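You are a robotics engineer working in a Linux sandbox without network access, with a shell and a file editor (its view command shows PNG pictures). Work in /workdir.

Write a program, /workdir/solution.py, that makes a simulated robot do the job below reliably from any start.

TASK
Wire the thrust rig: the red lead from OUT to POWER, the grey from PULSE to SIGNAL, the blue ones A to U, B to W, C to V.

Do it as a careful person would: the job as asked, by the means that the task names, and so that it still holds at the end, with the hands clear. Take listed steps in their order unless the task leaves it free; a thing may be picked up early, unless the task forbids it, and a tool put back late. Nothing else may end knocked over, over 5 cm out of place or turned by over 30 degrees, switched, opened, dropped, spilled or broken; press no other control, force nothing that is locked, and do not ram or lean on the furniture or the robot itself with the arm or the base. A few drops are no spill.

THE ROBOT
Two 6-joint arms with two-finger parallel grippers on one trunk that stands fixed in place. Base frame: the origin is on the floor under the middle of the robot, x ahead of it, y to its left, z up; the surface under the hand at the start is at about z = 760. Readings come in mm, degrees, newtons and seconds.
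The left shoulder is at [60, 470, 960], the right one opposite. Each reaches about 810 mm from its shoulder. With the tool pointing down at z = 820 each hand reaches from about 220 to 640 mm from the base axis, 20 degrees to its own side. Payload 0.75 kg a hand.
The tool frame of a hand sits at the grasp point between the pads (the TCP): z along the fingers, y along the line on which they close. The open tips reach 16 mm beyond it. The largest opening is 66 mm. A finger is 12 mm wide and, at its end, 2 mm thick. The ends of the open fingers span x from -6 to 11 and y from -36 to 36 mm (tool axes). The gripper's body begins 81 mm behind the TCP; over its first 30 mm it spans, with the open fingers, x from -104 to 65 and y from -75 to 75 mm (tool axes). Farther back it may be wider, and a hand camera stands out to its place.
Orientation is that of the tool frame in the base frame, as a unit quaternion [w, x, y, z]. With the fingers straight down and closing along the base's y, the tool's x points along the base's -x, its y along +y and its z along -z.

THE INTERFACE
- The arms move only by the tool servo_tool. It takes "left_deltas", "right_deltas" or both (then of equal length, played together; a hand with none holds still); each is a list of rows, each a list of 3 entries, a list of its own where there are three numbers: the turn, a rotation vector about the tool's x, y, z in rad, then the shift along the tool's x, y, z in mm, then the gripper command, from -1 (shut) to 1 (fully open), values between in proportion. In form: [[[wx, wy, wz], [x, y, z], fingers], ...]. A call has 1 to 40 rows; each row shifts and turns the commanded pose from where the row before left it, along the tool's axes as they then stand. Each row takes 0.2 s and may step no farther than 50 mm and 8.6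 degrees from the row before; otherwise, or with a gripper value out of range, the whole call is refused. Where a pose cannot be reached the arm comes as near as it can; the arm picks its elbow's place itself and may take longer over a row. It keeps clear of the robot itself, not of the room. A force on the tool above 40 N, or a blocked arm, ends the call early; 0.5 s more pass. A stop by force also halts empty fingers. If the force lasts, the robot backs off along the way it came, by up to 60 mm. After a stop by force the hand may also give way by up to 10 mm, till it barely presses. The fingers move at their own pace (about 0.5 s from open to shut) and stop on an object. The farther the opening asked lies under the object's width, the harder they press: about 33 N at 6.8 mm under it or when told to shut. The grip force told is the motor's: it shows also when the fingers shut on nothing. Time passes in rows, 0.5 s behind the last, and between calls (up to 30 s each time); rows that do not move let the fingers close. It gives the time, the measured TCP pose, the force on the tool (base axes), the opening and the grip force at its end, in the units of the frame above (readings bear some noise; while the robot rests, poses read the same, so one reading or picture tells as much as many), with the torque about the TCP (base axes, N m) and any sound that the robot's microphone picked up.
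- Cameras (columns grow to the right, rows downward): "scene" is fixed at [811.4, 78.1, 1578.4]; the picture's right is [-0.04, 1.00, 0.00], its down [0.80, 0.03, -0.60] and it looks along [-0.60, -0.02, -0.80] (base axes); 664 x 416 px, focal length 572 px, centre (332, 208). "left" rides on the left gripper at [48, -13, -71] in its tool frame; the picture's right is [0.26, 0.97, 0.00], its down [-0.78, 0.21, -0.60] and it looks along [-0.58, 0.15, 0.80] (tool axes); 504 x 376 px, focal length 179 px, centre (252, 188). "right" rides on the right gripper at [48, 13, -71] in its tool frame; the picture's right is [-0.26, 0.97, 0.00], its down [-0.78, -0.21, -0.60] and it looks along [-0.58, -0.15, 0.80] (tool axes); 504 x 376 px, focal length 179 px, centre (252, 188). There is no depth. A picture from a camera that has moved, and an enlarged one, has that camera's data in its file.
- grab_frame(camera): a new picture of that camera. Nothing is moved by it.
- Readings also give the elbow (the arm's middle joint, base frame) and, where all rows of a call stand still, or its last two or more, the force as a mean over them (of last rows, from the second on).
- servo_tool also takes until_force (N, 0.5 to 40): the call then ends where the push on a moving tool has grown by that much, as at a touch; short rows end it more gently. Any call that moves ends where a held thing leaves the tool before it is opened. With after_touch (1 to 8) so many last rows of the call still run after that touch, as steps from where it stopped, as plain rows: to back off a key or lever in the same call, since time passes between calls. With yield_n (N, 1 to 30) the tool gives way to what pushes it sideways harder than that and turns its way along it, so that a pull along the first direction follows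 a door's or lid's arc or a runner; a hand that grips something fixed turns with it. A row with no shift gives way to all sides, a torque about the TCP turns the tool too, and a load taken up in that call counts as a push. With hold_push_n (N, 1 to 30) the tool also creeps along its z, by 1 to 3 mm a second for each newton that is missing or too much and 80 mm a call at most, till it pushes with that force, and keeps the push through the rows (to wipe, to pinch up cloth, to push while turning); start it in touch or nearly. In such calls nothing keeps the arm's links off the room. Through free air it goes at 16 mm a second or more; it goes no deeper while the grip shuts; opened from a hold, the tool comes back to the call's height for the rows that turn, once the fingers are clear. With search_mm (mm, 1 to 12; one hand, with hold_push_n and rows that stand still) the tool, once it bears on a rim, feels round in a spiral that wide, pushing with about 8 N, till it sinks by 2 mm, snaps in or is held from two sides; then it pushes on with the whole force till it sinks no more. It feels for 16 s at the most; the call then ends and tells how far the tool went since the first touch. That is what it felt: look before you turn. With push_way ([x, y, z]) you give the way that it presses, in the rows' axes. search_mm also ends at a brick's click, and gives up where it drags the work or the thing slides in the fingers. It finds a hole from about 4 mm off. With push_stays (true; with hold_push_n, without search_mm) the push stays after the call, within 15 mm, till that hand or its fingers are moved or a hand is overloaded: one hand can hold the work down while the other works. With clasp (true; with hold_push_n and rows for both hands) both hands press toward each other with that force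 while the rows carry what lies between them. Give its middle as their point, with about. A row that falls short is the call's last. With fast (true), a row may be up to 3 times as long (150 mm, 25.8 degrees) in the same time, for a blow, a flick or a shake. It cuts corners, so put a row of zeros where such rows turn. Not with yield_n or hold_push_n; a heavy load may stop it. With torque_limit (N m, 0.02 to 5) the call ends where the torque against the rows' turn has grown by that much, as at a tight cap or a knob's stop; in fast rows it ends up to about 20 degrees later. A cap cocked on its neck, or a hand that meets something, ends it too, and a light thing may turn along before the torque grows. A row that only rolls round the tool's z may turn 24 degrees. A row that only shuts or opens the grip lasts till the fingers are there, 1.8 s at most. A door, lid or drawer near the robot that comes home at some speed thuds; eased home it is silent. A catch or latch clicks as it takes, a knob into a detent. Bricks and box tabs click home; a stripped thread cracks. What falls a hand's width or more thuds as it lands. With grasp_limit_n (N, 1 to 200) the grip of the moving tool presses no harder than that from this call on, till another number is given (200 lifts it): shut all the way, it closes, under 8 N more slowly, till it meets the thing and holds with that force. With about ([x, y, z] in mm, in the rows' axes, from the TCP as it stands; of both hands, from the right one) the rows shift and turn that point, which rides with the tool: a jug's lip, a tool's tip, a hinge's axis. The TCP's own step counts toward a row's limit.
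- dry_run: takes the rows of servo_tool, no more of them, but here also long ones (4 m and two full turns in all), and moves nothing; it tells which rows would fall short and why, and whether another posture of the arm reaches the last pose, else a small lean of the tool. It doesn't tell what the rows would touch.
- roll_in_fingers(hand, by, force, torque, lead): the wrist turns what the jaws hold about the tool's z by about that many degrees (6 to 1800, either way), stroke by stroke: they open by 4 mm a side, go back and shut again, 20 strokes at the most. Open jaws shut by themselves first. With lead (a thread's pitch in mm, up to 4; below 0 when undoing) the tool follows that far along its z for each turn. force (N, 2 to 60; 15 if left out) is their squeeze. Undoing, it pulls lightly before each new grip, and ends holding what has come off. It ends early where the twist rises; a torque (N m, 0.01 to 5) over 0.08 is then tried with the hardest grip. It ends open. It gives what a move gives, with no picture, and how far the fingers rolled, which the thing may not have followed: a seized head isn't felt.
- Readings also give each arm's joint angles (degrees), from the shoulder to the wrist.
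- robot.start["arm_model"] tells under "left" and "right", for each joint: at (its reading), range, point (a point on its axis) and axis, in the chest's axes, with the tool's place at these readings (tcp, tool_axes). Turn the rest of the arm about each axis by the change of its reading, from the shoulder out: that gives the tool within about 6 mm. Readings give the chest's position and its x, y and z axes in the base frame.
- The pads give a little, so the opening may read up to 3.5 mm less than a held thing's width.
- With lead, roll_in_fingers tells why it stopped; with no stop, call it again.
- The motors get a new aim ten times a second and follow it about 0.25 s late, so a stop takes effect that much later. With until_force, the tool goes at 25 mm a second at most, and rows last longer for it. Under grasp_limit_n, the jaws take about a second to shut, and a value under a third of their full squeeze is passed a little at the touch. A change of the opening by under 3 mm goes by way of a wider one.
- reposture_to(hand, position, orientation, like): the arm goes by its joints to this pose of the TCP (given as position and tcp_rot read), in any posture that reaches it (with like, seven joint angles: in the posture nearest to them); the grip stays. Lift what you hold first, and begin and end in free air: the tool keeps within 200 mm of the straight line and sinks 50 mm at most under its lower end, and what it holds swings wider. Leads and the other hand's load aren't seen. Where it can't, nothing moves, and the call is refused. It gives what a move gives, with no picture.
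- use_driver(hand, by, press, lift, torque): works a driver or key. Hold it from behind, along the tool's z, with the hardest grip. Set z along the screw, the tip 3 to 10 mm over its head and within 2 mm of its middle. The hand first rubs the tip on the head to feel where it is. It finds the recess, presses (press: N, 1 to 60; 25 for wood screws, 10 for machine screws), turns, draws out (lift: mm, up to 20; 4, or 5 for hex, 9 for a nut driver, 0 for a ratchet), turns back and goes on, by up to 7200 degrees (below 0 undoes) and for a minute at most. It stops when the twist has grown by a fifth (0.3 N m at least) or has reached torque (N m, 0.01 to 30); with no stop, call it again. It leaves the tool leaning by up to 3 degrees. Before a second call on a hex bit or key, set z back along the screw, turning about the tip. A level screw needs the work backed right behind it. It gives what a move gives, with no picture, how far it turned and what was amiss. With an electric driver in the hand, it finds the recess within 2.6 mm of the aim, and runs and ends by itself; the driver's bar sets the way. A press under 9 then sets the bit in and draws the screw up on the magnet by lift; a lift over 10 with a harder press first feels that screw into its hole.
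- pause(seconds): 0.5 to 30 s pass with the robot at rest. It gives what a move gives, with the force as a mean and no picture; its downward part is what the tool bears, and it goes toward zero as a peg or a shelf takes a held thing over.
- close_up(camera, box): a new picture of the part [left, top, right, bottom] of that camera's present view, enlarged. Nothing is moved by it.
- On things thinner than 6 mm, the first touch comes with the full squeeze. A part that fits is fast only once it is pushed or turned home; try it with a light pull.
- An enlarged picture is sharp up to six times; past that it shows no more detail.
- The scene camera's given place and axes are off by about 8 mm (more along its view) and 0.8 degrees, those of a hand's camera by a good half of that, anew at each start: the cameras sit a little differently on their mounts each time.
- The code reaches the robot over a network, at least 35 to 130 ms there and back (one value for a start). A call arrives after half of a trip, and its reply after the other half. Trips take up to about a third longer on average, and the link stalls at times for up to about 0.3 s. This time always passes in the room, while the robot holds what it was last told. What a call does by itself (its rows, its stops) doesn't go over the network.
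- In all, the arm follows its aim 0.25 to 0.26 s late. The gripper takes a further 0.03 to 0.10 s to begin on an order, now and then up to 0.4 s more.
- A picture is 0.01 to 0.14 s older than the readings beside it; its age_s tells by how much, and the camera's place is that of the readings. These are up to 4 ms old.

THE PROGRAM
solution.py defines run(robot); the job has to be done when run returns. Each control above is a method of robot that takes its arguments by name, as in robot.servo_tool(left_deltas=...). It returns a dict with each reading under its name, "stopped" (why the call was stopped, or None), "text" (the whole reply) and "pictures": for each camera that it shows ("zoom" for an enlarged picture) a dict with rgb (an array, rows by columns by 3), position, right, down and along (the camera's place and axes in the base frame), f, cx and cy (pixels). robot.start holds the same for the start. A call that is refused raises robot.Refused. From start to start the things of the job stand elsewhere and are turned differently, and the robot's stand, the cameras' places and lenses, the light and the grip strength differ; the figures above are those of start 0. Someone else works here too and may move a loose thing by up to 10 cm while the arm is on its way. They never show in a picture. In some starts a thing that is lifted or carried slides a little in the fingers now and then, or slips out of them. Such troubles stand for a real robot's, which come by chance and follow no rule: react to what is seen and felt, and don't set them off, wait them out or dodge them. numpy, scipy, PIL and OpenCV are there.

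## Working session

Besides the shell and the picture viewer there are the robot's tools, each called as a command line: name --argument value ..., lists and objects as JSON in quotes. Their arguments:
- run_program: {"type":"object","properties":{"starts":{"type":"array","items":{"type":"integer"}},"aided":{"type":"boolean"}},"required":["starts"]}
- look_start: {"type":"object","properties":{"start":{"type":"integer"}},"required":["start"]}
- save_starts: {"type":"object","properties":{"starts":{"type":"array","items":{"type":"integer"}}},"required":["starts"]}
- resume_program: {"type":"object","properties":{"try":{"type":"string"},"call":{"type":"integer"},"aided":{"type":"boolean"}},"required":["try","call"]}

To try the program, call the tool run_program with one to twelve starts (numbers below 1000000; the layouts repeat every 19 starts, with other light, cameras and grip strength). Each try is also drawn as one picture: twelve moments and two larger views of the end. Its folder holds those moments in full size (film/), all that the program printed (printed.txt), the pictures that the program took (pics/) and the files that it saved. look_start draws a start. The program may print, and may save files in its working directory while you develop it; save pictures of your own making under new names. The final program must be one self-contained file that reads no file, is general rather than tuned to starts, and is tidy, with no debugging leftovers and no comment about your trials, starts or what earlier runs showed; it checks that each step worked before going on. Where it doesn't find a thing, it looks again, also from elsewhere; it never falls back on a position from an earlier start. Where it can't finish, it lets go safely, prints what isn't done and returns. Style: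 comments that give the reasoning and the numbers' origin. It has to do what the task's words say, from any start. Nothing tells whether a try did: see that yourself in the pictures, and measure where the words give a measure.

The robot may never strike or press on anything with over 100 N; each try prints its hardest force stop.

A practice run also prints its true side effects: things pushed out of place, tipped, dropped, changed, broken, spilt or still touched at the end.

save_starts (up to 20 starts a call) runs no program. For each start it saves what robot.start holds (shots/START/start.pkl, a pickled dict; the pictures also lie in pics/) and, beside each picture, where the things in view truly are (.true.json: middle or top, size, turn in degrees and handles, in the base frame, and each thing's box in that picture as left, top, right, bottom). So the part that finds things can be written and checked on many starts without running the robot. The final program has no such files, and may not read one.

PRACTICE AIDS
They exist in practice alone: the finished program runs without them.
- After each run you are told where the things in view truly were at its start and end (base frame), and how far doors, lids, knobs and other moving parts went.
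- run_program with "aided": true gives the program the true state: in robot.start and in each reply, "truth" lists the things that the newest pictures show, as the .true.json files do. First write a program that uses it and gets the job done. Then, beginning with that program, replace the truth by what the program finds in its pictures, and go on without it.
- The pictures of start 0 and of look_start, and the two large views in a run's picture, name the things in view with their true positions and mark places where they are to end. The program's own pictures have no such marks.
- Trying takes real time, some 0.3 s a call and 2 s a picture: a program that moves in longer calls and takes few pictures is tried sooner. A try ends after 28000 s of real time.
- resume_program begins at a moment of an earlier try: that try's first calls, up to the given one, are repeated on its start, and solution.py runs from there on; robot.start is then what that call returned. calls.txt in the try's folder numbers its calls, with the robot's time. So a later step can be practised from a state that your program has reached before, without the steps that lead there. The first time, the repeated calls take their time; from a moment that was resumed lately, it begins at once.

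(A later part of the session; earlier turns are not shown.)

run_program --starts '[61,62,63,64,65,66,67,68,69,70,71,72]'

```text
start 61: the program ran to its end; ended at 1378 s after 1003 calls; force stops 0; side effects: none; picture: runs/023_start61/film.png
truly, at the start (base frame, mm): red rig lead middle [419.0, 159.0, 764.0]; red rig plug middle [433.0, 265.0, 766.0], turned 91.0 degrees; red rig plug middle [466.0, 243.0, 766.0], turned 38.0 degrees; grey rig lead middle [377.0, 72.0, 762.0]; grey rig plug middle [357.0, 177.0, 766.0], turned 73.0 degrees; grey rig plug middle [397.0, 177.0, 766.0], turned 89.0 degrees; blue rig lead middle [430.0, -101.0, 762.0]; blue rig plug middle [426.0, 6.0, 766.0], turned 67.0 degrees; blue rig plug middle [462.0, -12.0, 766.0], turned 40.0 degrees; blue rig lead middle [436.0, -217.0, 762.0]; blue rig plug middle [367.0, -136.0, 766.0], turned 142.0 degrees; blue rig plug middle [406.0, -131.0, 766.0], turned 58.0 degrees; blue rig lead middle [418.0, -340.0, 762.0]; blue rig plug middle [383.0, -240.0, 766.0], turned 82.0 degrees; blue rig plug middle [422.0, -234.0, 766.0], turned 92.0 degrees
truly, at the end (base frame, mm): red rig lead middle [420.0, 97.0, 780.0]; red rig plug middle [511.0, 185.0, 796.0], turned -129.0 degrees; red rig plug middle [511.0, 25.0, 796.0], turned -94.0 degrees; grey rig lead middle [413.0, 38.0, 781.0]; grey rig plug middle [513.0, 95.0, 796.0], turned -91.0 degrees; grey rig plug middle [514.0, -18.0, 796.0], turned -90.0 degrees; blue rig lead middle [419.0, -145.0, 778.0]; blue rig plug middle [512.0, -60.0, 796.0], turned 91.0 degrees; blue rig plug middle [512.0, -211.0, 796.0], turned 103.0 degrees; blue rig lead middle [418.0, -218.0, 779.0]; blue rig plug middle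 [512.0, -144.0, 796.0], turned -135.0 degrees; blue rig plug middle [512.0, -255.0, 796.0], turned 154.0 degrees; blue rig lead middle [424.0, -199.0, 779.0]; blue rig plug middle [512.0, -102.0, 796.0], turned 87.0 degrees; blue rig plug middle [512.0, -299.0, 796.0], turned 126.0 degrees; motor arm middle [433.0, -604.0, 754.0], turned 2.0 degrees
truly, parts that move: transmitter bind button slides from 0 (shut) to 2 (open) mm: -0 at the start, -0 to -0 on the way, -0 at the end; fourth motor turns from 0 (shut) to 360 (open) degrees: 0 at the start, 0 to 0 on the way, 0 at the end
All five leads are wired.

start 62: the program ran to its end; ended at 1286 s after 917 calls; force stops 1, the hardest at 40 N; side effects: none; picture: runs/023_start62/film.png
truly, at the start (base frame, mm): red rig lead middle [442.0, 310.0, 762.0]; red rig plug middle [469.0, 411.0, 766.0], turned 84.0 degrees; red rig plug middle [505.0, 393.0, 766.0], turned 52.0 degrees; grey rig lead middle [359.0, 113.0, 762.0]; grey rig plug middle [353.0, 219.0, 766.0], turned 67.0 degrees; grey rig plug middle [393.0, 214.0, 766.0], turned 95.0 degrees; blue rig lead middle [467.0, -35.0, 767.0]; blue rig plug middle [441.0, 26.0, 766.0], turned 58.0 degrees; blue rig plug middle [472.0, 50.0, 766.0], turned -145.0 degrees; blue rig lead middle [463.0, -182.0, 762.0]; blue rig plug middle [448.0, -78.0, 766.0], turned 49.0 degrees; blue rig plug middle [488.0, -80.0, 766.0], turned 111.0 degrees; blue rig lead middle [360.0, -154.0, 762.0]; blue rig plug middle [351.0, -48.0, 766.0], turned 67.0 degrees; blue rig plug middle [391.0, -53.0, 766.0], turned 98.0 degrees
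truly, at the end (base frame, mm): red rig lead middle [419.0, 205.0, 779.0]; red rig plug middle [511.0, 285.0, 796.0], turned -172.0 degrees; red rig plug middle [512.0, 124.0, 796.0], turned -98.0 degrees; grey rig lead middle [413.0, 138.0, 779.0]; grey rig plug middle [514.0, 195.0, 796.0], turned -138.0 degrees; grey rig plug middle [514.0, 82.0, 796.0], turned -91.0 degrees; blue rig lead middle [429.0, -19.0, 795.0]; blue rig plug middle [513.0, 40.0, 796.0], turned 90.0 degrees; blue rig plug middle [513.0, -111.0, 796.0], turned 93.0 degrees; blue rig lead middle [413.0, -100.0, 781.0]; blue rig plug middle [512.0, -44.0, 796.0], turned 91.0 degrees; blue rig plug middle [512.0, -155.0, 796.0], turned 170.0 degrees; blue rig lead middle [424.0, -99.0, 782.0]; blue rig plug middle [512.0, -2.0, 796.0], turned 91.0 degrees; blue rig plug middle [513.0, -199.0, 796.0], turned 117.0 degrees; motor arm middle [433.0, -504.0, 754.0], turned 2.0 degrees
truly, parts that move: transmitter bind button slides from 0 (shut) to 2 (open) mm: -0 at the start, -0 to -0 on the way, -0 at the end; fourth motor turns from 0 (shut) to 360 (open) degrees: 0 at the start, 0 to 0 on the way, 0 at the end
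All five leads are wired.

start 63: the program ran to its end; ended at 1621 s after 1159 calls; force stops 9, the hardest at 40 N; side effects: none; picture: runs/023_start63/film.png
truly, at the start (base frame, mm): red rig lead middle [417.0, 242.0, 762.0]; red rig plug middle [388.0, 343.0, 766.0], turned 115.0 degrees; red rig plug middle [428.0, 346.0, 766.0], turned 83.0 degrees; grey rig lead middle [295.0, 160.0, 762.0]; grey rig plug middle [331.0, 261.0, 766.0], turned 30.0 degrees; grey rig plug middle [366.0, 240.0, 766.0], turned 38.0 degrees; blue rig lead middle [394.0, -76.0, 772.0]; blue rig plug middle [358.0, 1.0, 766.0], turned 91.0 degrees; blue rig plug middle [397.0, -7.0, 766.0], turned 135.0 degrees; blue rig lead middle [407.0, -210.0, 762.0]; blue rig plug middle [385.0, -107.0, 766.0], turned 71.0 degrees; blue rig plug middle [425.0, -106.0, 766.0], turned 95.0 degrees; blue rig lead middle [305.0, -156.0, 762.0]; blue rig plug middle [313.0, -50.0, 766.0], turned 57.0 degrees; blue rig plug middle [351.0, -61.0, 766.0], turned 67.0 degrees; fourth propeller nut middle [605.0, 428.0, 869.0], turned -90.0 degrees
truly, at the end (base frame, mm): red rig lead middle [369.0, 205.0, 779.0]; red rig plug middle [461.0, 285.0, 796.0], turned -155.0 degrees; red rig plug middle [462.0, 124.0, 796.0], turned -125.0 degrees; grey rig lead middle [363.0, 139.0, 778.0]; grey rig plug middle [463.0, 195.0, 796.0], turned -115.0 degrees; grey rig plug middle [463.0, 82.0, 796.0], turned -73.0 degrees; blue rig lead middle [398.0, -50.0, 797.0]; blue rig plug middle [462.0, 40.0, 796.0], turned 90.0 degrees; blue rig plug middle [463.0, -111.0, 796.0], turned 59.0 degrees; blue rig lead middle [362.0, -100.0, 783.0]; blue rig plug middle [463.0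, -44.0, 796.0], turned 94.0 degrees; blue rig plug middle [462.0, -155.0, 796.0], turned 116.0 degrees; blue rig lead middle [375.0, -99.0, 779.0]; blue rig plug middle [463.0, -199.0, 796.0], turned 147.0 degrees; motor arm middle [383.0, -504.0, 754.0], turned 2.0 degrees; motor arm middle [387.0, -563.0, 754.0], turned -3.0 degrees
truly, parts that move: transmitter bind button slides from 0 (shut) to 2 (open) mm: -0 at the start, -0 to -0 on the way, -0 at the end; fourth motor turns from 0 (shut) to 360 (open) degrees: 0 at the start, 0 to 0 on the way, 0 at the end
All five leads are wired.

start 64: the program ran to its end; ended at 1085 s after 816 calls; force stops 0; side effects: none; picture: runs/023_start64/film.png
truly, at the start (base frame, mm): red rig lead middle [440.0, 114.0, 762.0]; red rig plug middle [389.0, 199.0, 766.0], turned 133.0 degrees; red rig plug middle [423.0, 220.0, 766.0], turned 113.0 degrees; grey rig lead middle [273.0, 118.0, 762.0]; grey rig plug middle [309.0, 219.0, 766.0], turned -56.0 degrees; grey rig plug middle [343.0, 198.0, 766.0], turned -20.0 degrees; blue rig lead middle [363.0, -65.0, 763.0]; blue rig plug middle [357.0, 39.0, 766.0], turned 112.0 degrees; blue rig plug middle [389.0, 15.0, 766.0], turned 20.0 degrees; blue rig lead middle [360.0, -152.0, 763.0]; blue rig plug middle [306.0, -59.0, 766.0], turned 106.0 degrees; blue rig plug middle [345.0, -55.0, 766.0], turned 91.0 degrees; blue rig lead middle [310.0, -284.0, 762.0]; blue rig plug middle [307.0, -178.0, 766.0], turned 64.0 degrees; blue rig plug middle [346.0, -185.0, 766.0], turned 69.0 degrees; sponge middle [625.0, -25.0, 769.0]
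truly, at the end (base frame, mm): red rig lead middle [369.0, 161.0, 780.0]; red rig plug middle [461.0, 235.0, 796.0], turned -152.0 degrees; red rig plug middle [461.0, 74.0, 797.0], turned -175.0 degrees; grey rig lead middle [363.0, 88.0, 779.0]; grey rig plug middle [463.0, 145.0, 796.0], turned -161.0 degrees; grey rig plug middle [463.0, 32.0, 796.0], turned -91.0 degrees; blue rig lead middle [373.0, -100.0, 778.0]; blue rig plug middle [462.0, -10.0, 796.0], turned 91.0 degrees; blue rig plug middle [463.0, -161.0, 796.0], turned 130.0 degrees; blue rig lead middle [365.0, -161.0, 779.0]; blue rig plug middle [462.0, -94.0, 796.0], turned 107.0 degrees; blue rig plug middle [462.0, -205.0, 796.0], turned 116.0 degrees; blue rig lead middle [374.0, -149.0, 780.0]; blue rig plug middle [463.0, -52.0, 796.0], turned 95.0 degrees; blue rig plug middle [462.0, -249.0, 796.0], turned 100.0 degrees; motor arm middle [383.0, -554.0, 754.0], turned 2.0 degrees
truly, parts that move: fourth motor turns from 0 (shut) to 360 (open) degrees: 0 at the start, 0 to 0 on the way, 0 at the end
All five leads are wired.

start 65: the program ran to its end; ended at 1143 s after 847 calls; force stops 0; side effects: none; picture: runs/023_start65/film.png
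truly, at the start (base frame, mm): red rig lead middle [443.0, 115.0, 762.0]; red rig plug middle [393.0, 199.0, 766.0], turned 141.0 degrees; red rig plug middle [427.0, 221.0, 766.0], turned 115.0 degrees; grey rig lead middle [343.0, 193.0, 762.0]; grey rig plug middle [324.0, 298.0, 766.0], turned 74.0 degrees; grey rig plug middle [364.0, 298.0, 766.0], turned 101.0 degrees; blue rig lead middle [412.0, -117.0, 768.0]; blue rig plug middle [391.0, -49.0, 766.0], turned 28.0 degrees; blue rig plug middle [429.0, -37.0, 766.0], turned -46.0 degrees; blue rig lead middle [398.0, -252.0, 762.0]; blue rig plug middle [400.0, -147.0, 766.0], turned 89.0 degrees; blue rig plug middle [439.0, -155.0, 766.0], turned 72.0 degrees; blue rig lead middle [389.0, -320.0, 763.0]; blue rig plug middle [284.0, -279.0, 766.0], turned 165.0 degrees; blue rig plug middle [368.0, -206.0, 767.0], turned -66.0 degrees; sponge middle [625.0, -25.0, 769.0]
truly, at the end (base frame, mm): red rig lead middle [370.0, 162.0, 780.0]; red rig plug middle [461.0, 235.0, 796.0], turned -143.0 degrees; red rig plug middle [461.0, 74.0, 797.0], turned 174.0 degrees; grey rig lead middle [363.0, 89.0, 779.0]; grey rig plug middle [464.0, 145.0, 796.0], turned -177.0 degrees; grey rig plug middle [463.0, 32.0, 796.0], turned -91.0 degrees; blue rig lead middle [378.0, -98.0, 784.0]; blue rig plug middle [462.0, -10.0, 796.0], turned 91.0 degrees; blue rig plug middle [463.0, -161.0, 796.0], turned 81.0 degrees; blue rig lead middle [363.0, -150.0, 781.0]; blue rig plug middle [463.0, -94.0, 796.0], turned 162.0 degrees; blue rig plug middle [463.0, -205.0, 796.0], turned -145.0 degrees; blue rig lead middle [378.0, -141.0, 782.0]; blue rig plug middle [462.0, -52.0, 796.0], turned 92.0 degrees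; blue rig plug middle [462.0, -249.0, 796.0], turned 112.0 degrees; motor arm middle [383.0, -554.0, 754.0], turned 2.0 degrees
truly, parts that move: fourth motor turns from 0 (shut) to 360 (open) degrees: 0 at the start, 0 to 0 on the way, 0 at the end
All five leads are wired.

start 66: the program ran to its end; ended at 1425 s after 976 calls; force stops 3, the hardest at 40 N; side effects: none; picture: runs/023_start66/film.png
truly, at the start (base frame, mm): red rig lead middle [441.0, 85.0, 762.0]; red rig plug middle [388.0, 168.0, 766.0], turned 143.0 degrees; red rig plug middle [421.0, 190.0, 766.0], turned 118.0 degrees; grey rig lead middle [295.0, 105.0, 762.0]; grey rig plug middle [304.0, 211.0, 766.0], turned 56.0 degrees; grey rig plug middle [343.0, 200.0, 766.0], turned 84.0 degrees; blue rig lead middle [406.0, -37.0, 762.0]; blue rig plug middle [362.0, 58.0, 766.0], turned 88.0 degrees; blue rig plug middle [401.0, 68.0, 766.0], turned 116.0 degrees; blue rig lead middle [402.0, -259.0, 762.0]; blue rig plug middle [390.0, -154.0, 766.0], turned 70.0 degrees; blue rig plug middle [430.0, -157.0, 766.0], turned 98.0 degrees; blue rig lead middle [294.0, -312.0, 762.0]; blue rig plug middle [323.0, -211.0, 766.0], turned 32.0 degrees; blue rig plug middle [359.0, -229.0, 766.0], turned 47.0 degrees; transmitter bind button middle [674.0, 107.0, 802.0], slid to -0.0 (shut 0.0, open 2.0)
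truly, at the end (base frame, mm): red rig lead middle [370.0, 161.0, 779.0]; red rig plug middle [461.0, 235.0, 796.0], turned -152.0 degrees; red rig plug middle [461.0, 74.0, 796.0], turned -99.0 degrees; grey rig lead middle [363.0, 89.0, 779.0]; grey rig plug middle [464.0, 145.0, 796.0], turned -130.0 degrees; grey rig plug middle [464.0, 32.0, 796.0], turned -91.0 degrees; blue rig lead middle [367.0, -85.0, 778.0]; blue rig plug middle [462.0, -10.0, 796.0], turned 91.0 degrees; blue rig plug middle [463.0, -161.0, 796.0], turned -63.0 degrees; blue rig lead middle [363.0, -150.0, 779.0]; blue rig plug middle [462.0, -94.0, 796.0], turned -167.0 degrees; blue rig plug middle [462.0, -205.0, 796.0], turned 174.0 degrees; blue rig lead middle [374.0, -149.0, 780.0]; blue rig plug middle [463.0, -52.0, 796.0], turned 92.0 degrees; blue rig plug middle [463.0, -249.0, 796.0], turned -127.0 degrees; motor arm middle [383.0, -554.0, 754.0], turned 2.0 degrees
truly, parts that move: transmitter bind button slides from 0 (shut) to 2 (open) mm: -0 at the start, -0 to -0 on the way, -0 at the end; fourth motor turns from 0 (shut) to 360 (open) degrees: 0 at the start, 0 to 0 on the way, 0 at the end
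All five leads are wired.

start 67: the program ran to its end; ended at 1102 s after 807 calls; force stops 0; side effects: none; picture: runs/023_start67/film.png
truly, at the start (base frame, mm): red rig lead middle [332.0, 237.0, 762.0]; red rig plug middle [335.0, 341.0, 766.0], turned 79.0 degrees; red rig plug middle [374.0, 332.0, 766.0], turned -23.0 degrees; grey rig lead middle [343.0, 313.0, 768.0]; grey rig plug middle [270.0, 389.0, 766.0], turned 154.0 degrees; grey rig plug middle [307.0, 405.0, 766.0], turned -7.0 degrees; blue rig lead middle [347.0, 35.0, 762.0]; blue rig plug middle [337.0, 140.0, 766.0], turned 67.0 degrees; blue rig plug middle [377.0, 136.0, 766.0], turned 99.0 degrees; blue rig lead middle [300.0, -114.0, 762.0]; blue rig plug middle [259.0, -17.0, 766.0], turned 87.0 degrees; blue rig plug middle [298.0, -9.0, 766.0], turned 113.0 degrees; blue rig lead middle [293.0, -183.0, 763.0]; blue rig plug middle [251.0, -86.0, 766.0], turned 32.0 degrees; blue rig plug middle [290.0, -77.0, 766.0], turned -54.0 degrees; sponge middle [575.0, 25.0, 769.0]
truly, at the end (base frame, mm): red rig lead middle [319.0, 205.0, 780.0]; red rig plug middle [411.0, 285.0, 796.0], turned -176.0 degrees; red rig plug middle [411.0, 124.0, 797.0], turned -149.0 degrees; grey rig lead middle [316.0, 126.0, 780.0]; grey rig plug middle [413.0, 195.0, 796.0], turned 157.0 degrees; grey rig plug middle [414.0, 82.0, 796.0], turned 102.0 degrees; blue rig lead middle [317.0, -35.0, 779.0]; blue rig plug middle [413.0, 40.0, 796.0], turned -133.0 degrees; blue rig plug middle [412.0, -111.0, 796.0], turned -123.0 degrees; blue rig lead middle [313.0, -100.0, 780.0]; blue rig plug middle [413.0, -44.0, 796.0], turned 96.0 degrees; blue rig plug middle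 [413.0, -155.0, 796.0], turned 145.0 degrees; blue rig lead middle [324.0, -100.0, 781.0]; blue rig plug middle [412.0, -2.0, 796.0], turned 92.0 degrees; blue rig plug middle [412.0, -199.0, 796.0], turned 159.0 degrees; motor arm middle [333.0, -504.0, 754.0], turned 2.0 degrees
truly, parts that move: transmitter bind button slides from 0 (shut) to 2 (open) mm: -0 at the start, -0 to -0 on the way, -0 at the end; fourth motor turns from 0 (shut) to 360 (open) degrees: 0 at the start, 0 to 0 on the way, 0 at the end
All five leads are wired.

start 68: the program ran to its end; ended at 1562 s after 1165 calls; force stops 20, the hardest at 40 N; side effects: none; picture: runs/023_start68/film.png
truly, at the start (base frame, mm): red rig lead middle [440.0, 274.0, 762.0]; red rig plug middle [407.0, 369.0, 766.0], turned -92.0 degrees; red rig plug middle [442.0, 380.0, 766.0], turned 91.0 degrees; grey rig lead middle [369.0, 254.0, 762.0]; grey rig plug middle [323.0, 358.0, 766.0], turned 102.0 degrees; grey rig plug middle [371.0, 354.0, 766.0], turned -161.0 degrees; blue rig lead middle [386.0, 50.0, 762.0]; blue rig plug middle [324.0, 135.0, 766.0], turned 98.0 degrees; blue rig plug middle [360.0, 152.0, 766.0], turned 130.0 degrees; blue rig lead middle [312.0, -79.0, 762.0]; blue rig plug middle [321.0, 26.0, 766.0], turned 58.0 degrees; blue rig plug middle [359.0, 16.0, 766.0], turned 87.0 degrees; blue rig lead middle [347.0, -170.0, 763.0]; blue rig plug middle [324.0, -68.0, 767.0], turned -88.0 degrees; blue rig plug middle [364.0, -66.0, 766.0], turned 121.0 degrees; fourth propeller nut middle [605.0, 478.0, 869.0], turned -90.0 degrees
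truly, at the end (base frame, mm): red rig lead middle [369.0, 255.0, 780.0]; red rig plug middle [461.0, 335.0, 796.0], turned 151.0 degrees; red rig plug middle [461.0, 174.0, 797.0], turned -162.0 degrees; grey rig lead middle [363.0, 189.0, 779.0]; grey rig plug middle [463.0, 245.0, 796.0], turned -176.0 degrees; grey rig plug middle [464.0, 132.0, 796.0], turned -63.0 degrees; blue rig lead middle [367.0, 14.0, 779.0]; blue rig plug middle [463.0, 90.0, 796.0], turned -128.0 degrees; blue rig plug middle [463.0, -61.0, 796.0], turned 99.0 degrees; blue rig lead middle [374.0, -51.0, 780.0]; blue rig plug middle [462.0, 48.0, 796.0], turned 91.0 degrees; blue rig plug middle [463.0, -149.0, 796.0], turned 88.0 degrees; blue rig lead middle [363.0, -47.0, 780.0]; blue rig plug middle [463.0, 6.0, 796.0], turned 90.0 degrees; blue rig plug middle [462.0, -105.0, 796.0], turned 174.0 degrees; motor arm middle [383.0, -454.0, 754.0], turned 2.0 degrees
truly, parts that move: transmitter bind button slides from 0 (shut) to 2 (open) mm: -0 at the start, -0 to -0 on the way, -0 at the end; fourth motor turns from 0 (shut) to 360 (open) degrees: 0 at the start, 0 to 0 on the way, 0 at the end
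All five leads are wired.

start 69: the program ran to its end; ended at 1202 s after 997 calls; force stops 0; side effects: none; picture: runs/023_start69/film.png
truly, at the start (base frame, mm): red rig lead middle [367.0, 164.0, 762.0]; red rig plug middle [390.0, 265.0, 766.0], turned 86.0 degrees; red rig plug middle [426.0, 249.0, 766.0], turned 54.0 degrees; grey rig lead middle [246.0, 69.0, 762.0]; grey rig plug middle [249.0, 175.0, 766.0], turned 61.0 degrees; grey rig plug middle [288.0, 167.0, 766.0], turned 89.0 degrees; blue rig lead middle [314.0, -167.0, 762.0]; blue rig plug middle [350.0, -68.0, 766.0], turned 44.0 degrees; blue rig plug middle [384.0, -88.0, 766.0], turned 72.0 degrees; blue rig lead middle [387.0, -327.0, 762.0]; blue rig plug middle [346.0, -230.0, 766.0], turned 99.0 degrees; blue rig plug middle [385.0, -221.0, 766.0], turned 106.0 degrees; blue rig lead middle [304.0, -301.0, 762.0]; blue rig plug middle [256.0, -207.0, 766.0], turned 91.0 degrees; blue rig plug middle [295.0, -196.0, 766.0], turned 118.0 degrees; transmitter bind button middle [624.0, 7.0, 802.0], slid to -0.0 (shut 0.0, open 2.0)
truly, at the end (base frame, mm): red rig lead middle [319.0, 55.0, 779.0]; red rig plug middle [411.0, 135.0, 796.0], turned -155.0 degrees; red rig plug middle [411.0, -26.0, 797.0], turned -98.0 degrees; grey rig lead middle [313.0, -12.0, 780.0]; grey rig plug middle [414.0, 45.0, 796.0], turned -95.0 degrees; grey rig plug middle [414.0, -68.0, 796.0], turned -91.0 degrees; blue rig lead middle [317.0, -186.0, 777.0]; blue rig plug middle [412.0, -110.0, 795.0], turned 62.0 degrees; blue rig plug middle [412.0, -261.0, 796.0], turned -148.0 degrees; blue rig lead middle [313.0, -248.0, 780.0]; blue rig plug middle [413.0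, -194.0, 796.0], turned 142.0 degrees; blue rig plug middle [412.0, -305.0, 796.0], turned -172.0 degrees; blue rig lead middle [324.0, -249.0, 781.0]; blue rig plug middle [413.0, -152.0, 796.0], turned 123.0 degrees; blue rig plug middle [413.0, -349.0, 796.0], turned 131.0 degrees; yellow fuse middle [291.0, 652.0, 776.0], turned -85.0 degrees
truly, parts that move: transmitter bind button slides from 0 (shut) to 2 (open) mm: -0 at the start, -0 to -0 on the way, -0 at the end; fourth motor turns from 0 (shut) to 360 (open) degrees: 0 at the start, 0 to 0 on the way, 0 at the end
All five leads are wired.

start 70: the program ran to its end; ended at 1197 s after 888 calls; force stops 0; side effects: none; picture: runs/023_start70/film.png
truly, at the start (base frame, mm): red rig lead middle [410.0, 221.0, 763.0]; red rig plug middle [409.0, 292.0, 766.0], turned 121.0 degrees; red rig plug middle [443.0, 313.0, 766.0], turned 68.0 degrees; grey rig lead middle [308.0, 81.0, 762.0]; grey rig plug middle [263.0, 174.0, 766.0], turned 112.0 degrees; grey rig plug middle [300.0, 189.0, 766.0], turned 114.0 degrees; blue rig lead middle [386.0, -80.0, 762.0]; blue rig plug middle [337.0, 12.0, 766.0], turned 113.0 degrees; blue rig plug middle [375.0, 26.0, 766.0], turned 112.0 degrees; blue rig lead middle [324.0, -203.0, 767.0]; blue rig plug middle [273.0, -110.0, 766.0], turned 113.0 degrees; blue rig plug middle [312.0, -105.0, 766.0], turned 27.0 degrees; blue rig lead middle [269.0, -283.0, 762.0]; blue rig plug middle [287.0, -179.0, 766.0], turned 57.0 degrees; blue rig plug middle [325.0, -193.0, 766.0], turned 14.0 degrees; transmitter bind button middle [624.0, 57.0, 802.0], slid to -0.0 (shut 0.0, open 2.0)
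truly, at the end (base frame, mm): red rig lead middle [328.0, 119.0, 779.0]; red rig plug middle [412.0, 185.0, 796.0], turned -175.0 degrees; red rig plug middle [411.0, 24.0, 797.0], turned -107.0 degrees; grey rig lead middle [314.0, 44.0, 778.0]; grey rig plug middle [414.0, 95.0, 796.0], turned -89.0 degrees; grey rig plug middle [413.0, -18.0, 796.0], turned -91.0 degrees; blue rig lead middle [317.0, -133.0, 779.0]; blue rig plug middle [412.0, -60.0, 796.0], turned 137.0 degrees; blue rig plug middle [413.0, -211.0, 796.0], turned 148.0 degrees; blue rig lead middle [315.0, -211.0, 781.0]; blue rig plug middle [413.0, -144.0, 796.0], turned 69.0 degrees; blue rig plug middle [412.0, -255.0, 796.0], turned -134.0 degrees; blue rig lead middle [324.0, -200.0, 781.0]; blue rig plug middle [413.0, -102.0, 796.0], turned 179.0 degrees; blue rig plug middle [413.0, -299.0, 796.0], turned -137.0 degrees; motor arm middle [333.0, -604.0, 754.0], turned 2.0 degrees
truly, parts that move: transmitter bind button slides from 0 (shut) to 2 (open) mm: -0 at the start, -0 to -0 on the way, -0 at the end; fourth motor turns from 0 (shut) to 360 (open) degrees: 0 at the start, 0 to 0 on the way, 0 at the end
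All five leads are wired.

start 71: the program ran to its end; ended at 1604 s after 1175 calls; force stops 7, the hardest at 40 N; side effects: none; picture: runs/023_start71/film.png
truly, at the start (base frame, mm): red rig lead middle [542.0, 258.0, 811.0]; red rig plug middle [498.0, 307.0, 766.0], turned 86.0 degrees; red rig plug middle [535.0, 322.0, 766.0], turned 155.0 degrees; grey rig lead middle [421.0, 173.0, 762.0]; grey rig plug middle [356.0, 257.0, 766.0], turned 102.0 degrees; grey rig plug middle [392.0, 275.0, 766.0], turned 129.0 degrees; blue rig lead middle [448.0, -101.0, 762.0]; blue rig plug middle [389.0, -26.0, 766.0], turned 162.0 degrees; blue rig plug middle [425.0, -9.0, 766.0], turned 75.0 degrees; blue rig lead middle [474.0, -254.0, 762.0]; blue rig plug middle [444.0, -152.0, 766.0], turned 74.0 degrees; blue rig plug middle [484.0, -148.0, 766.0], turned 134.0 degrees; blue rig lead middle [344.0, -237.0, 762.0]; blue rig plug middle [367.0, -134.0, 766.0], turned 35.0 degrees; blue rig plug middle [404.0, -150.0, 766.0], turned 56.0 degrees; fourth propeller nut middle [655.0, 378.0, 869.0], turned -90.0 degrees
truly, at the end (base frame, mm): red rig lead middle [424.0, 160.0, 788.0]; red rig plug middle [512.0, 74.0, 796.0], turned -90.0 degrees; red rig plug middle [511.0, 235.0, 796.0], turned -90.0 degrees; grey rig lead middle [419.0, 70.0, 776.0]; grey rig plug middle [514.0, 145.0, 796.0], turned -50.0 degrees; grey rig plug middle [514.0, 32.0, 796.0], turned -90.0 degrees; blue rig lead middle [422.0, -82.0, 782.0]; blue rig plug middle [512.0, -10.0, 796.0], turned 91.0 degrees; blue rig plug middle [513.0, -161.0, 796.0], turned -175.0 degrees; blue rig lead middle [413.0, -150.0, 779.0]; blue rig plug middle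 [513.0, -94.0, 796.0], turned 96.0 degrees; blue rig plug middle [512.0, -205.0, 796.0], turned 173.0 degrees; blue rig lead middle [425.0, -149.0, 779.0]; blue rig plug middle [513.0, -52.0, 796.0], turned 91.0 degrees; blue rig plug middle [512.0, -249.0, 796.0], turned 131.0 degrees; motor arm middle [433.0, -554.0, 754.0], turned 2.0 degrees
truly, parts that move: fourth motor turns from 0 (shut) to 360 (open) degrees: 0 at the start, 0 to 0 on the way, 0 at the end; transmitter bind button slides from 0 (shut) to 2 (open) mm: -0 at the start, -0 to -0 on the way, -0 at the end
All five leads are wired.

start 72: the program ran to its end; ended at 1222 s after 846 calls; force stops 0; side effects: none; picture: runs/023_start72/film.png
truly, at the start (base frame, mm): red rig lead middle [398.0, 187.0, 763.0]; red rig plug middle [413.0, 260.0, 767.0], turned -77.0 degrees; red rig plug middle [452.0, 269.0, 766.0], turned -10.0 degrees; grey rig lead middle [280.0, 78.0, 762.0]; grey rig plug middle [260.0, 174.0, 766.0], turned 88.0 degrees; grey rig plug middle [300.0, 170.0, 766.0], turned 41.0 degrees; blue rig lead middle [239.0, -71.0, 762.0]; blue rig plug middle [281.0, 26.0, 766.0], turned 55.0 degrees; blue rig plug middle [314.0, 4.0, 766.0], turned -5.0 degrees; blue rig lead middle [389.0, -296.0, 762.0]; blue rig plug middle [347.0, -201.0, 766.0], turned 103.0 degrees; blue rig plug middle [385.0, -190.0, 766.0], turned 108.0 degrees; blue rig lead middle [276.0, -278.0, 762.0]; blue rig plug middle [250.0, -176.0, 766.0], turned 78.0 degrees; blue rig plug middle [290.0, -174.0, 766.0], turned 105.0 degrees; transmitter bind button middle [624.0, 57.0, 802.0], slid to -0.0 (shut 0.0, open 2.0)
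truly, at the end (base frame, mm): red rig lead middle [335.0, 123.0, 783.0]; red rig plug middle [411.0, 185.0, 796.0], turned -144.0 degrees; red rig plug middle [411.0, 24.0, 797.0], turned -111.0 degrees; grey rig lead middle [319.0, 29.0, 778.0]; grey rig plug middle [414.0, 95.0, 796.0], turned 104.0 degrees; grey rig plug middle [413.0, -18.0, 796.0], turned -90.0 degrees; blue rig lead middle [317.0, -135.0, 778.0]; blue rig plug middle [413.0, -60.0, 796.0], turned 155.0 degrees; blue rig plug middle [413.0, -211.0, 796.0], turned 109.0 degrees; blue rig lead middle [312.0, -196.0, 780.0]; blue rig plug middle [412.0, -144.0, 796.0], turned 151.0 degrees; blue rig plug middle [412.0, -255.0, 796.0], turned -124.0 degrees; blue rig lead middle [323.0, -200.0, 780.0]; blue rig plug middle [412.0, -102.0, 796.0], turned -132.0 degrees; blue rig plug middle [411.0, -299.0, 796.0], turned 141.0 degrees; motor arm middle [333.0, -604.0, 754.0], turned 2.0 degrees
truly, parts that move: transmitter bind button slides from 0 (shut) to 2 (open) mm: -0 at the start, -0 to -0 on the way, -0 at the end; fourth motor turns from 0 (shut) to 360 (open) degrees: 0 at the start, 0 to 0 on the way, 0 at the end
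All five leads are wired.
```

```bash
cd /workdir && ls && python3 lg.py '023*' | head -300
```

```text
bak
build.py
chk.py
cl.py
ed.py
ev.py
exp
fm.py
gp.py
hf.py
ins.py
ist.py
lg.py
lg.sh
lib.py
mkres.py
mont.py
nf.py
nv.py
old
pics
pl.py
raw.py
rp.py
runs
sc.py
shots
solution.py
src
start0
sv.py
v
viz.py
wo.py
023_start61 82:tow-B 118:tow-C 154:tow-A 190:lay-PULSE 227:tow-OUT 263:OUT(-116,181)+ 313:POWER(-36,188)+ 363:SIGNAL(-163,338)c1+ 413:PULSE(-91,253)c1+ 467:A(-139,-46)+ 518:U(-55,-82)c1+ 570:B(-159,-274)+ 622:W(-89,-243) <763 the plug does not go in> 791:W(-51,-236)+try1 863:tow-C 899:C(-94,-316)+ 950:V(-77,-294)+ END 1378s real 2610 

023_start62 82:tow-B 118:tow-C 154:tow-A 190:tow-OUT 226:lay-PULSE 263:OUT(-116,185)+try1 328:POWER(-44,188)+ {378 PUSH POWER -2.76 left -7} 420:SIGNAL(-158,342)+ 471:PULSE(-91,260)c1+ 523:A(-148,-111)c1+ 575:U(-79,-80)+ {630 PUSH U -2.63 right 7} <648 row 9 (right hand): FORCE> 673:B(-172,-281)+ 724:W(-79,-234)+ 775:tow-C 811:C(-102,-312)+ 864:V(-75,-291)+ END 1286s real 2471 

023_start63 82:tow-B 118:lay-PULSE 155:tow-OUT 191:tow-Cc3 227:OUT(-100,187)+ 278:POWER(-38,188)+ 328:SIGNAL(-164,334)+ 378:PULSE(-91,250)c4 <407 row 7 (left hand): FORCE>* <432 row 6 (left hand): FORCE> <471 the plug does not go in> 500:PULSE(-97,159)+ 551:A(-146,-189) <599 row 8 (right hand): FORCE> <602 row 4 (right hand): FORCE>** <627 the plug does not go in> 655:A(-14,0) <666 the fingers closed to 16.5 mm, which is not > 691:lay-A <699 row 20 (right hand): FORCE> 728:HARD-A(-14,0)9/9/5 763:U(-98,-55)+ 813:A(-123,-93)c1+ 867:B(-179,-281)+ 918:W(-87,-232)+ 969:tow-C 1005:C(-83,-328) <1036 row 7 (right hand): FORCE>+try1 {1064 PUSH C -3.65 right 14} 1106:V(-77,-285)+ END 1621s real 3236 

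023_start64 82:lay-PULSE 119:tow-B 155:tow-C 191:tow-A 227:tow-OUT 263:OUT(-98,167)+ 313:POWER(-51,167)+ 365:SIGNAL(-166,342)+ 416:PULSE(-96,264)c1+ 470:A(-145,-54)+ 523:U(-47,-74)+ 574:B(-173,-283)+ 623:W(-82,-231)+ 677:tow-C 713:C(-98,-305)+ 764:V(-72,-291)+ END 1085s real 2100 

023_start65 82:lay-PULSE 119:tow-OUT 155:tow-C 191:OUT(-95,170)+ 241:POWER(-55,175)+ 292:SIGNAL(-165,338)+ 345:PULSE(-87,270)c1+ 395:U(-39,-32)c3+ 447:A(-80,-47)+ 498:B(-136,-323)+ 548:HARD-W(-51,-170)7/7/13 548:W(-51,-170)c7 <559 the fingers closed to 13.7 mm, which is not > 584:HARD-W(-49,-168)8/8/13 584:W(-49,-168)c8 <595 the fingers closed to 13.7 mm, which is not > 620:HARD-W(-48,-168)18/19/13 655:W(-49,-118)+ 706:lay-C 743:C(-158,-317)+ 794:V(-79,-268)+ END 1143s real 2335 

023_start66 82:lay-PULSE 119:tow-C 155:tow-B 191:tow-A 227:tow-OUT 263:POWER(-55,129)+ 312:OUT(-61,165)+ 363:SIGNAL(-161,341) <417 row 11 (left hand): FORCE>** <502 the plug does not go in> 531:SIGNAL(-78,28)+ 582:PULSE(-92,266)+ 633:A(-132,-45)+ 686:U(-56,-70)c1+ 737:B(-173,-277)+ 787:W(-89,-240)+ 838:tow-C 874:C(-98,-308)+ 923:V(-80,-276)+ END 1425s real 2631 

023_start67 82:tow-B 118:tow-C 154:tow-A 190:lay-PULSE 227:tow-OUT 263:OUT(-105,186)+ 313:POWER(-38,192)+ 364:SIGNAL(-161,353)+ 415:HARD-PULSE(-111,231)6/6/4 415:PULSE(-111,231)c6+ 466:A(-144,-47)+ 517:U(-60,-70)+ 568:B(-166,-280)+ 618:W(-85,-234)+ 668:tow-C 704:C(-95,-303)+ 755:V(-76,-276)+ END 1102s real 2165 

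023_start68 82:lay-PULSE 119:tow-C <128 the fingers closed to 0.0 mm, which is not o> 153:tow-C 189:tow-Bc1 225:tow-A 261:tow-OUTc1 297:OUT(-104,186)+ 348:POWER(-43,173)+ 399:SIGNAL(-161,341)+ 448:PULSE(-91,255)c3 <474 row 7 (left hand): FORCE> <477 row 5 (left hand): FORCE>* <518 row 7 (left hand): FORCE> <521 row 5 (left hand): FORCE> <541 the plug does not go in> 570:PULSE(-84,159)+ 623:U(-75,-46) <650 row 8 (right hand): FORCE> <653 row 4 (right hand): FORCE> <656 row 5 (right hand): FORCE> <659 row 4 (right hand): FORCE> <662 row 5 (right hand): FORCE>* <668 row 4 (right hand): FORCE> <668 the plug does not go in> 698:A(-137,-33)+ 749:U(-22,-150)+ 802:B(-153,-267)+ 856:W(-71,-254)+ 908:tow-C {944 PUSH W -2.79 right 0} 986:C(-167,-297) <1017 row 6 (right hand): FORCE> <1020 row 5 (right hand): FORCE> <1023 row 6 (right hand): FORCE> <1026 row 5 (right hand): FORCE>* <1032 row 6 (right hand): FORCE> <1032 the plug does not go in> 1062:C(-17,-83)+ 1114:V(-81,-278)+ END 1562s real 2915 

023_start69 82:lay-PULSE 119:tow-B 155:tow-OUT 191:lay-Ac4 228:tow-C 264:OUT(-120,186)+ 314:POWER(-48,180)+ 366:SIGNAL(-149,336)+ 418:PULSE(-91,253)c3+ 469:A(-122,-58)+ 519:U(-44,-53)+ <570 a blue plug unseen> 595:B(-157,-278)+ <646 a blue plug unseen> 671:W(-74,-227)+ <721 a blue plug unseen> 746:tow-C <782 a blue plug unseen> 807:C(-99,-315)+ <857 a blue plug unseen> 882:V(-14,9)c4 <893 the fingers closed to 0.0 mm, which is not a> 918:V(-15,-28)c4 <920 the blue plug is not where it was> 945:V(-78,-276)+ END 1202s real 2332 

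023_start70 82:tow-B 118:tow-C 154:tow-A 190:lay-PULSE 227:tow-OUT 263:HARD-OUT(-135,142)inf/2/3 301:OUT(-110,180)+ 351:POWER(-67,181)+ 402:SIGNAL(-162,342)+ 453:PULSE(-84,283)+ {504 PUSH PULSE -2.72 left 0} 546:A(-122,-45)+ 597:U(-56,-63)+ 647:B(-181,-275)+ 698:W(-85,-237)+ 748:tow-C 784:C(-97,-301)+ 834:V(-67,-293)+ END 1197s real 2387 

023_start71 82:lay-PULSE 119:tow-B 155:tow-C 191:tow-A 227:HARD-POWER(16,327)inf/11/inf 265:tow-OUT 301:tow-OUT 337:HARD-OUT(-82,110)inf/2/5 375:OUT(-113,111)c3+ 425:POWER(-94,194)+ 475:SIGNAL(-160,339) <504 row 6 (left hand): FORCE> <507 row 4 (left hand): FORCE>**** <519 the plug does not go in> 549:SIGNAL(-16,41)c1 <648 the plug does not go in> 677:SIGNAL(-86,36)+ 730:HARD-PULSE(-96,242)13/8/5 765:PULSE(-77,203)+try1 829:A(-142,-72)+ 880:U(-75,-69)+ 931:B(-182,-282)+ 982:W(-88,-237)+ 1036:tow-C 1072:C(-93,-314)+ 1123:V(-76,-286)+ END 1604s real 3216 

023_start72 82:tow-B 118:tow-C 154:tow-A 190:lay-PULSE 227:tow-OUT 263:OUT(-120,157)c1+ 314:POWER(-68,181)+ 365:SIGNAL(-142,372)+ 416:HARD-PULSE(-105,249)11/9/4 451:PULSE(-35,204)c1+ 500:U(-95,-44)+ 551:A(-147,-33)+ 601:B(-171,-281)+ 652:W(-76,-232)+ 705:tow-C 741:C(-88,-317)+ 792:V(-72,-285)+ END 1222s real 2274 
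```

```bash
cd /workdir && wc -l src/*.py
```

```text
    36 src/05_dbg.py
    67 src/10_head.py
   325 src/20_arm.py
   203 src/30_rig.py
   209 src/40_plug.py
    78 src/50_room.py
   285 src/60_survey.py
   240 src/70_plan.py
   221 src/75_order.py
   117 src/78_insert.py
   410 src/80_job.py
  2191 total
```

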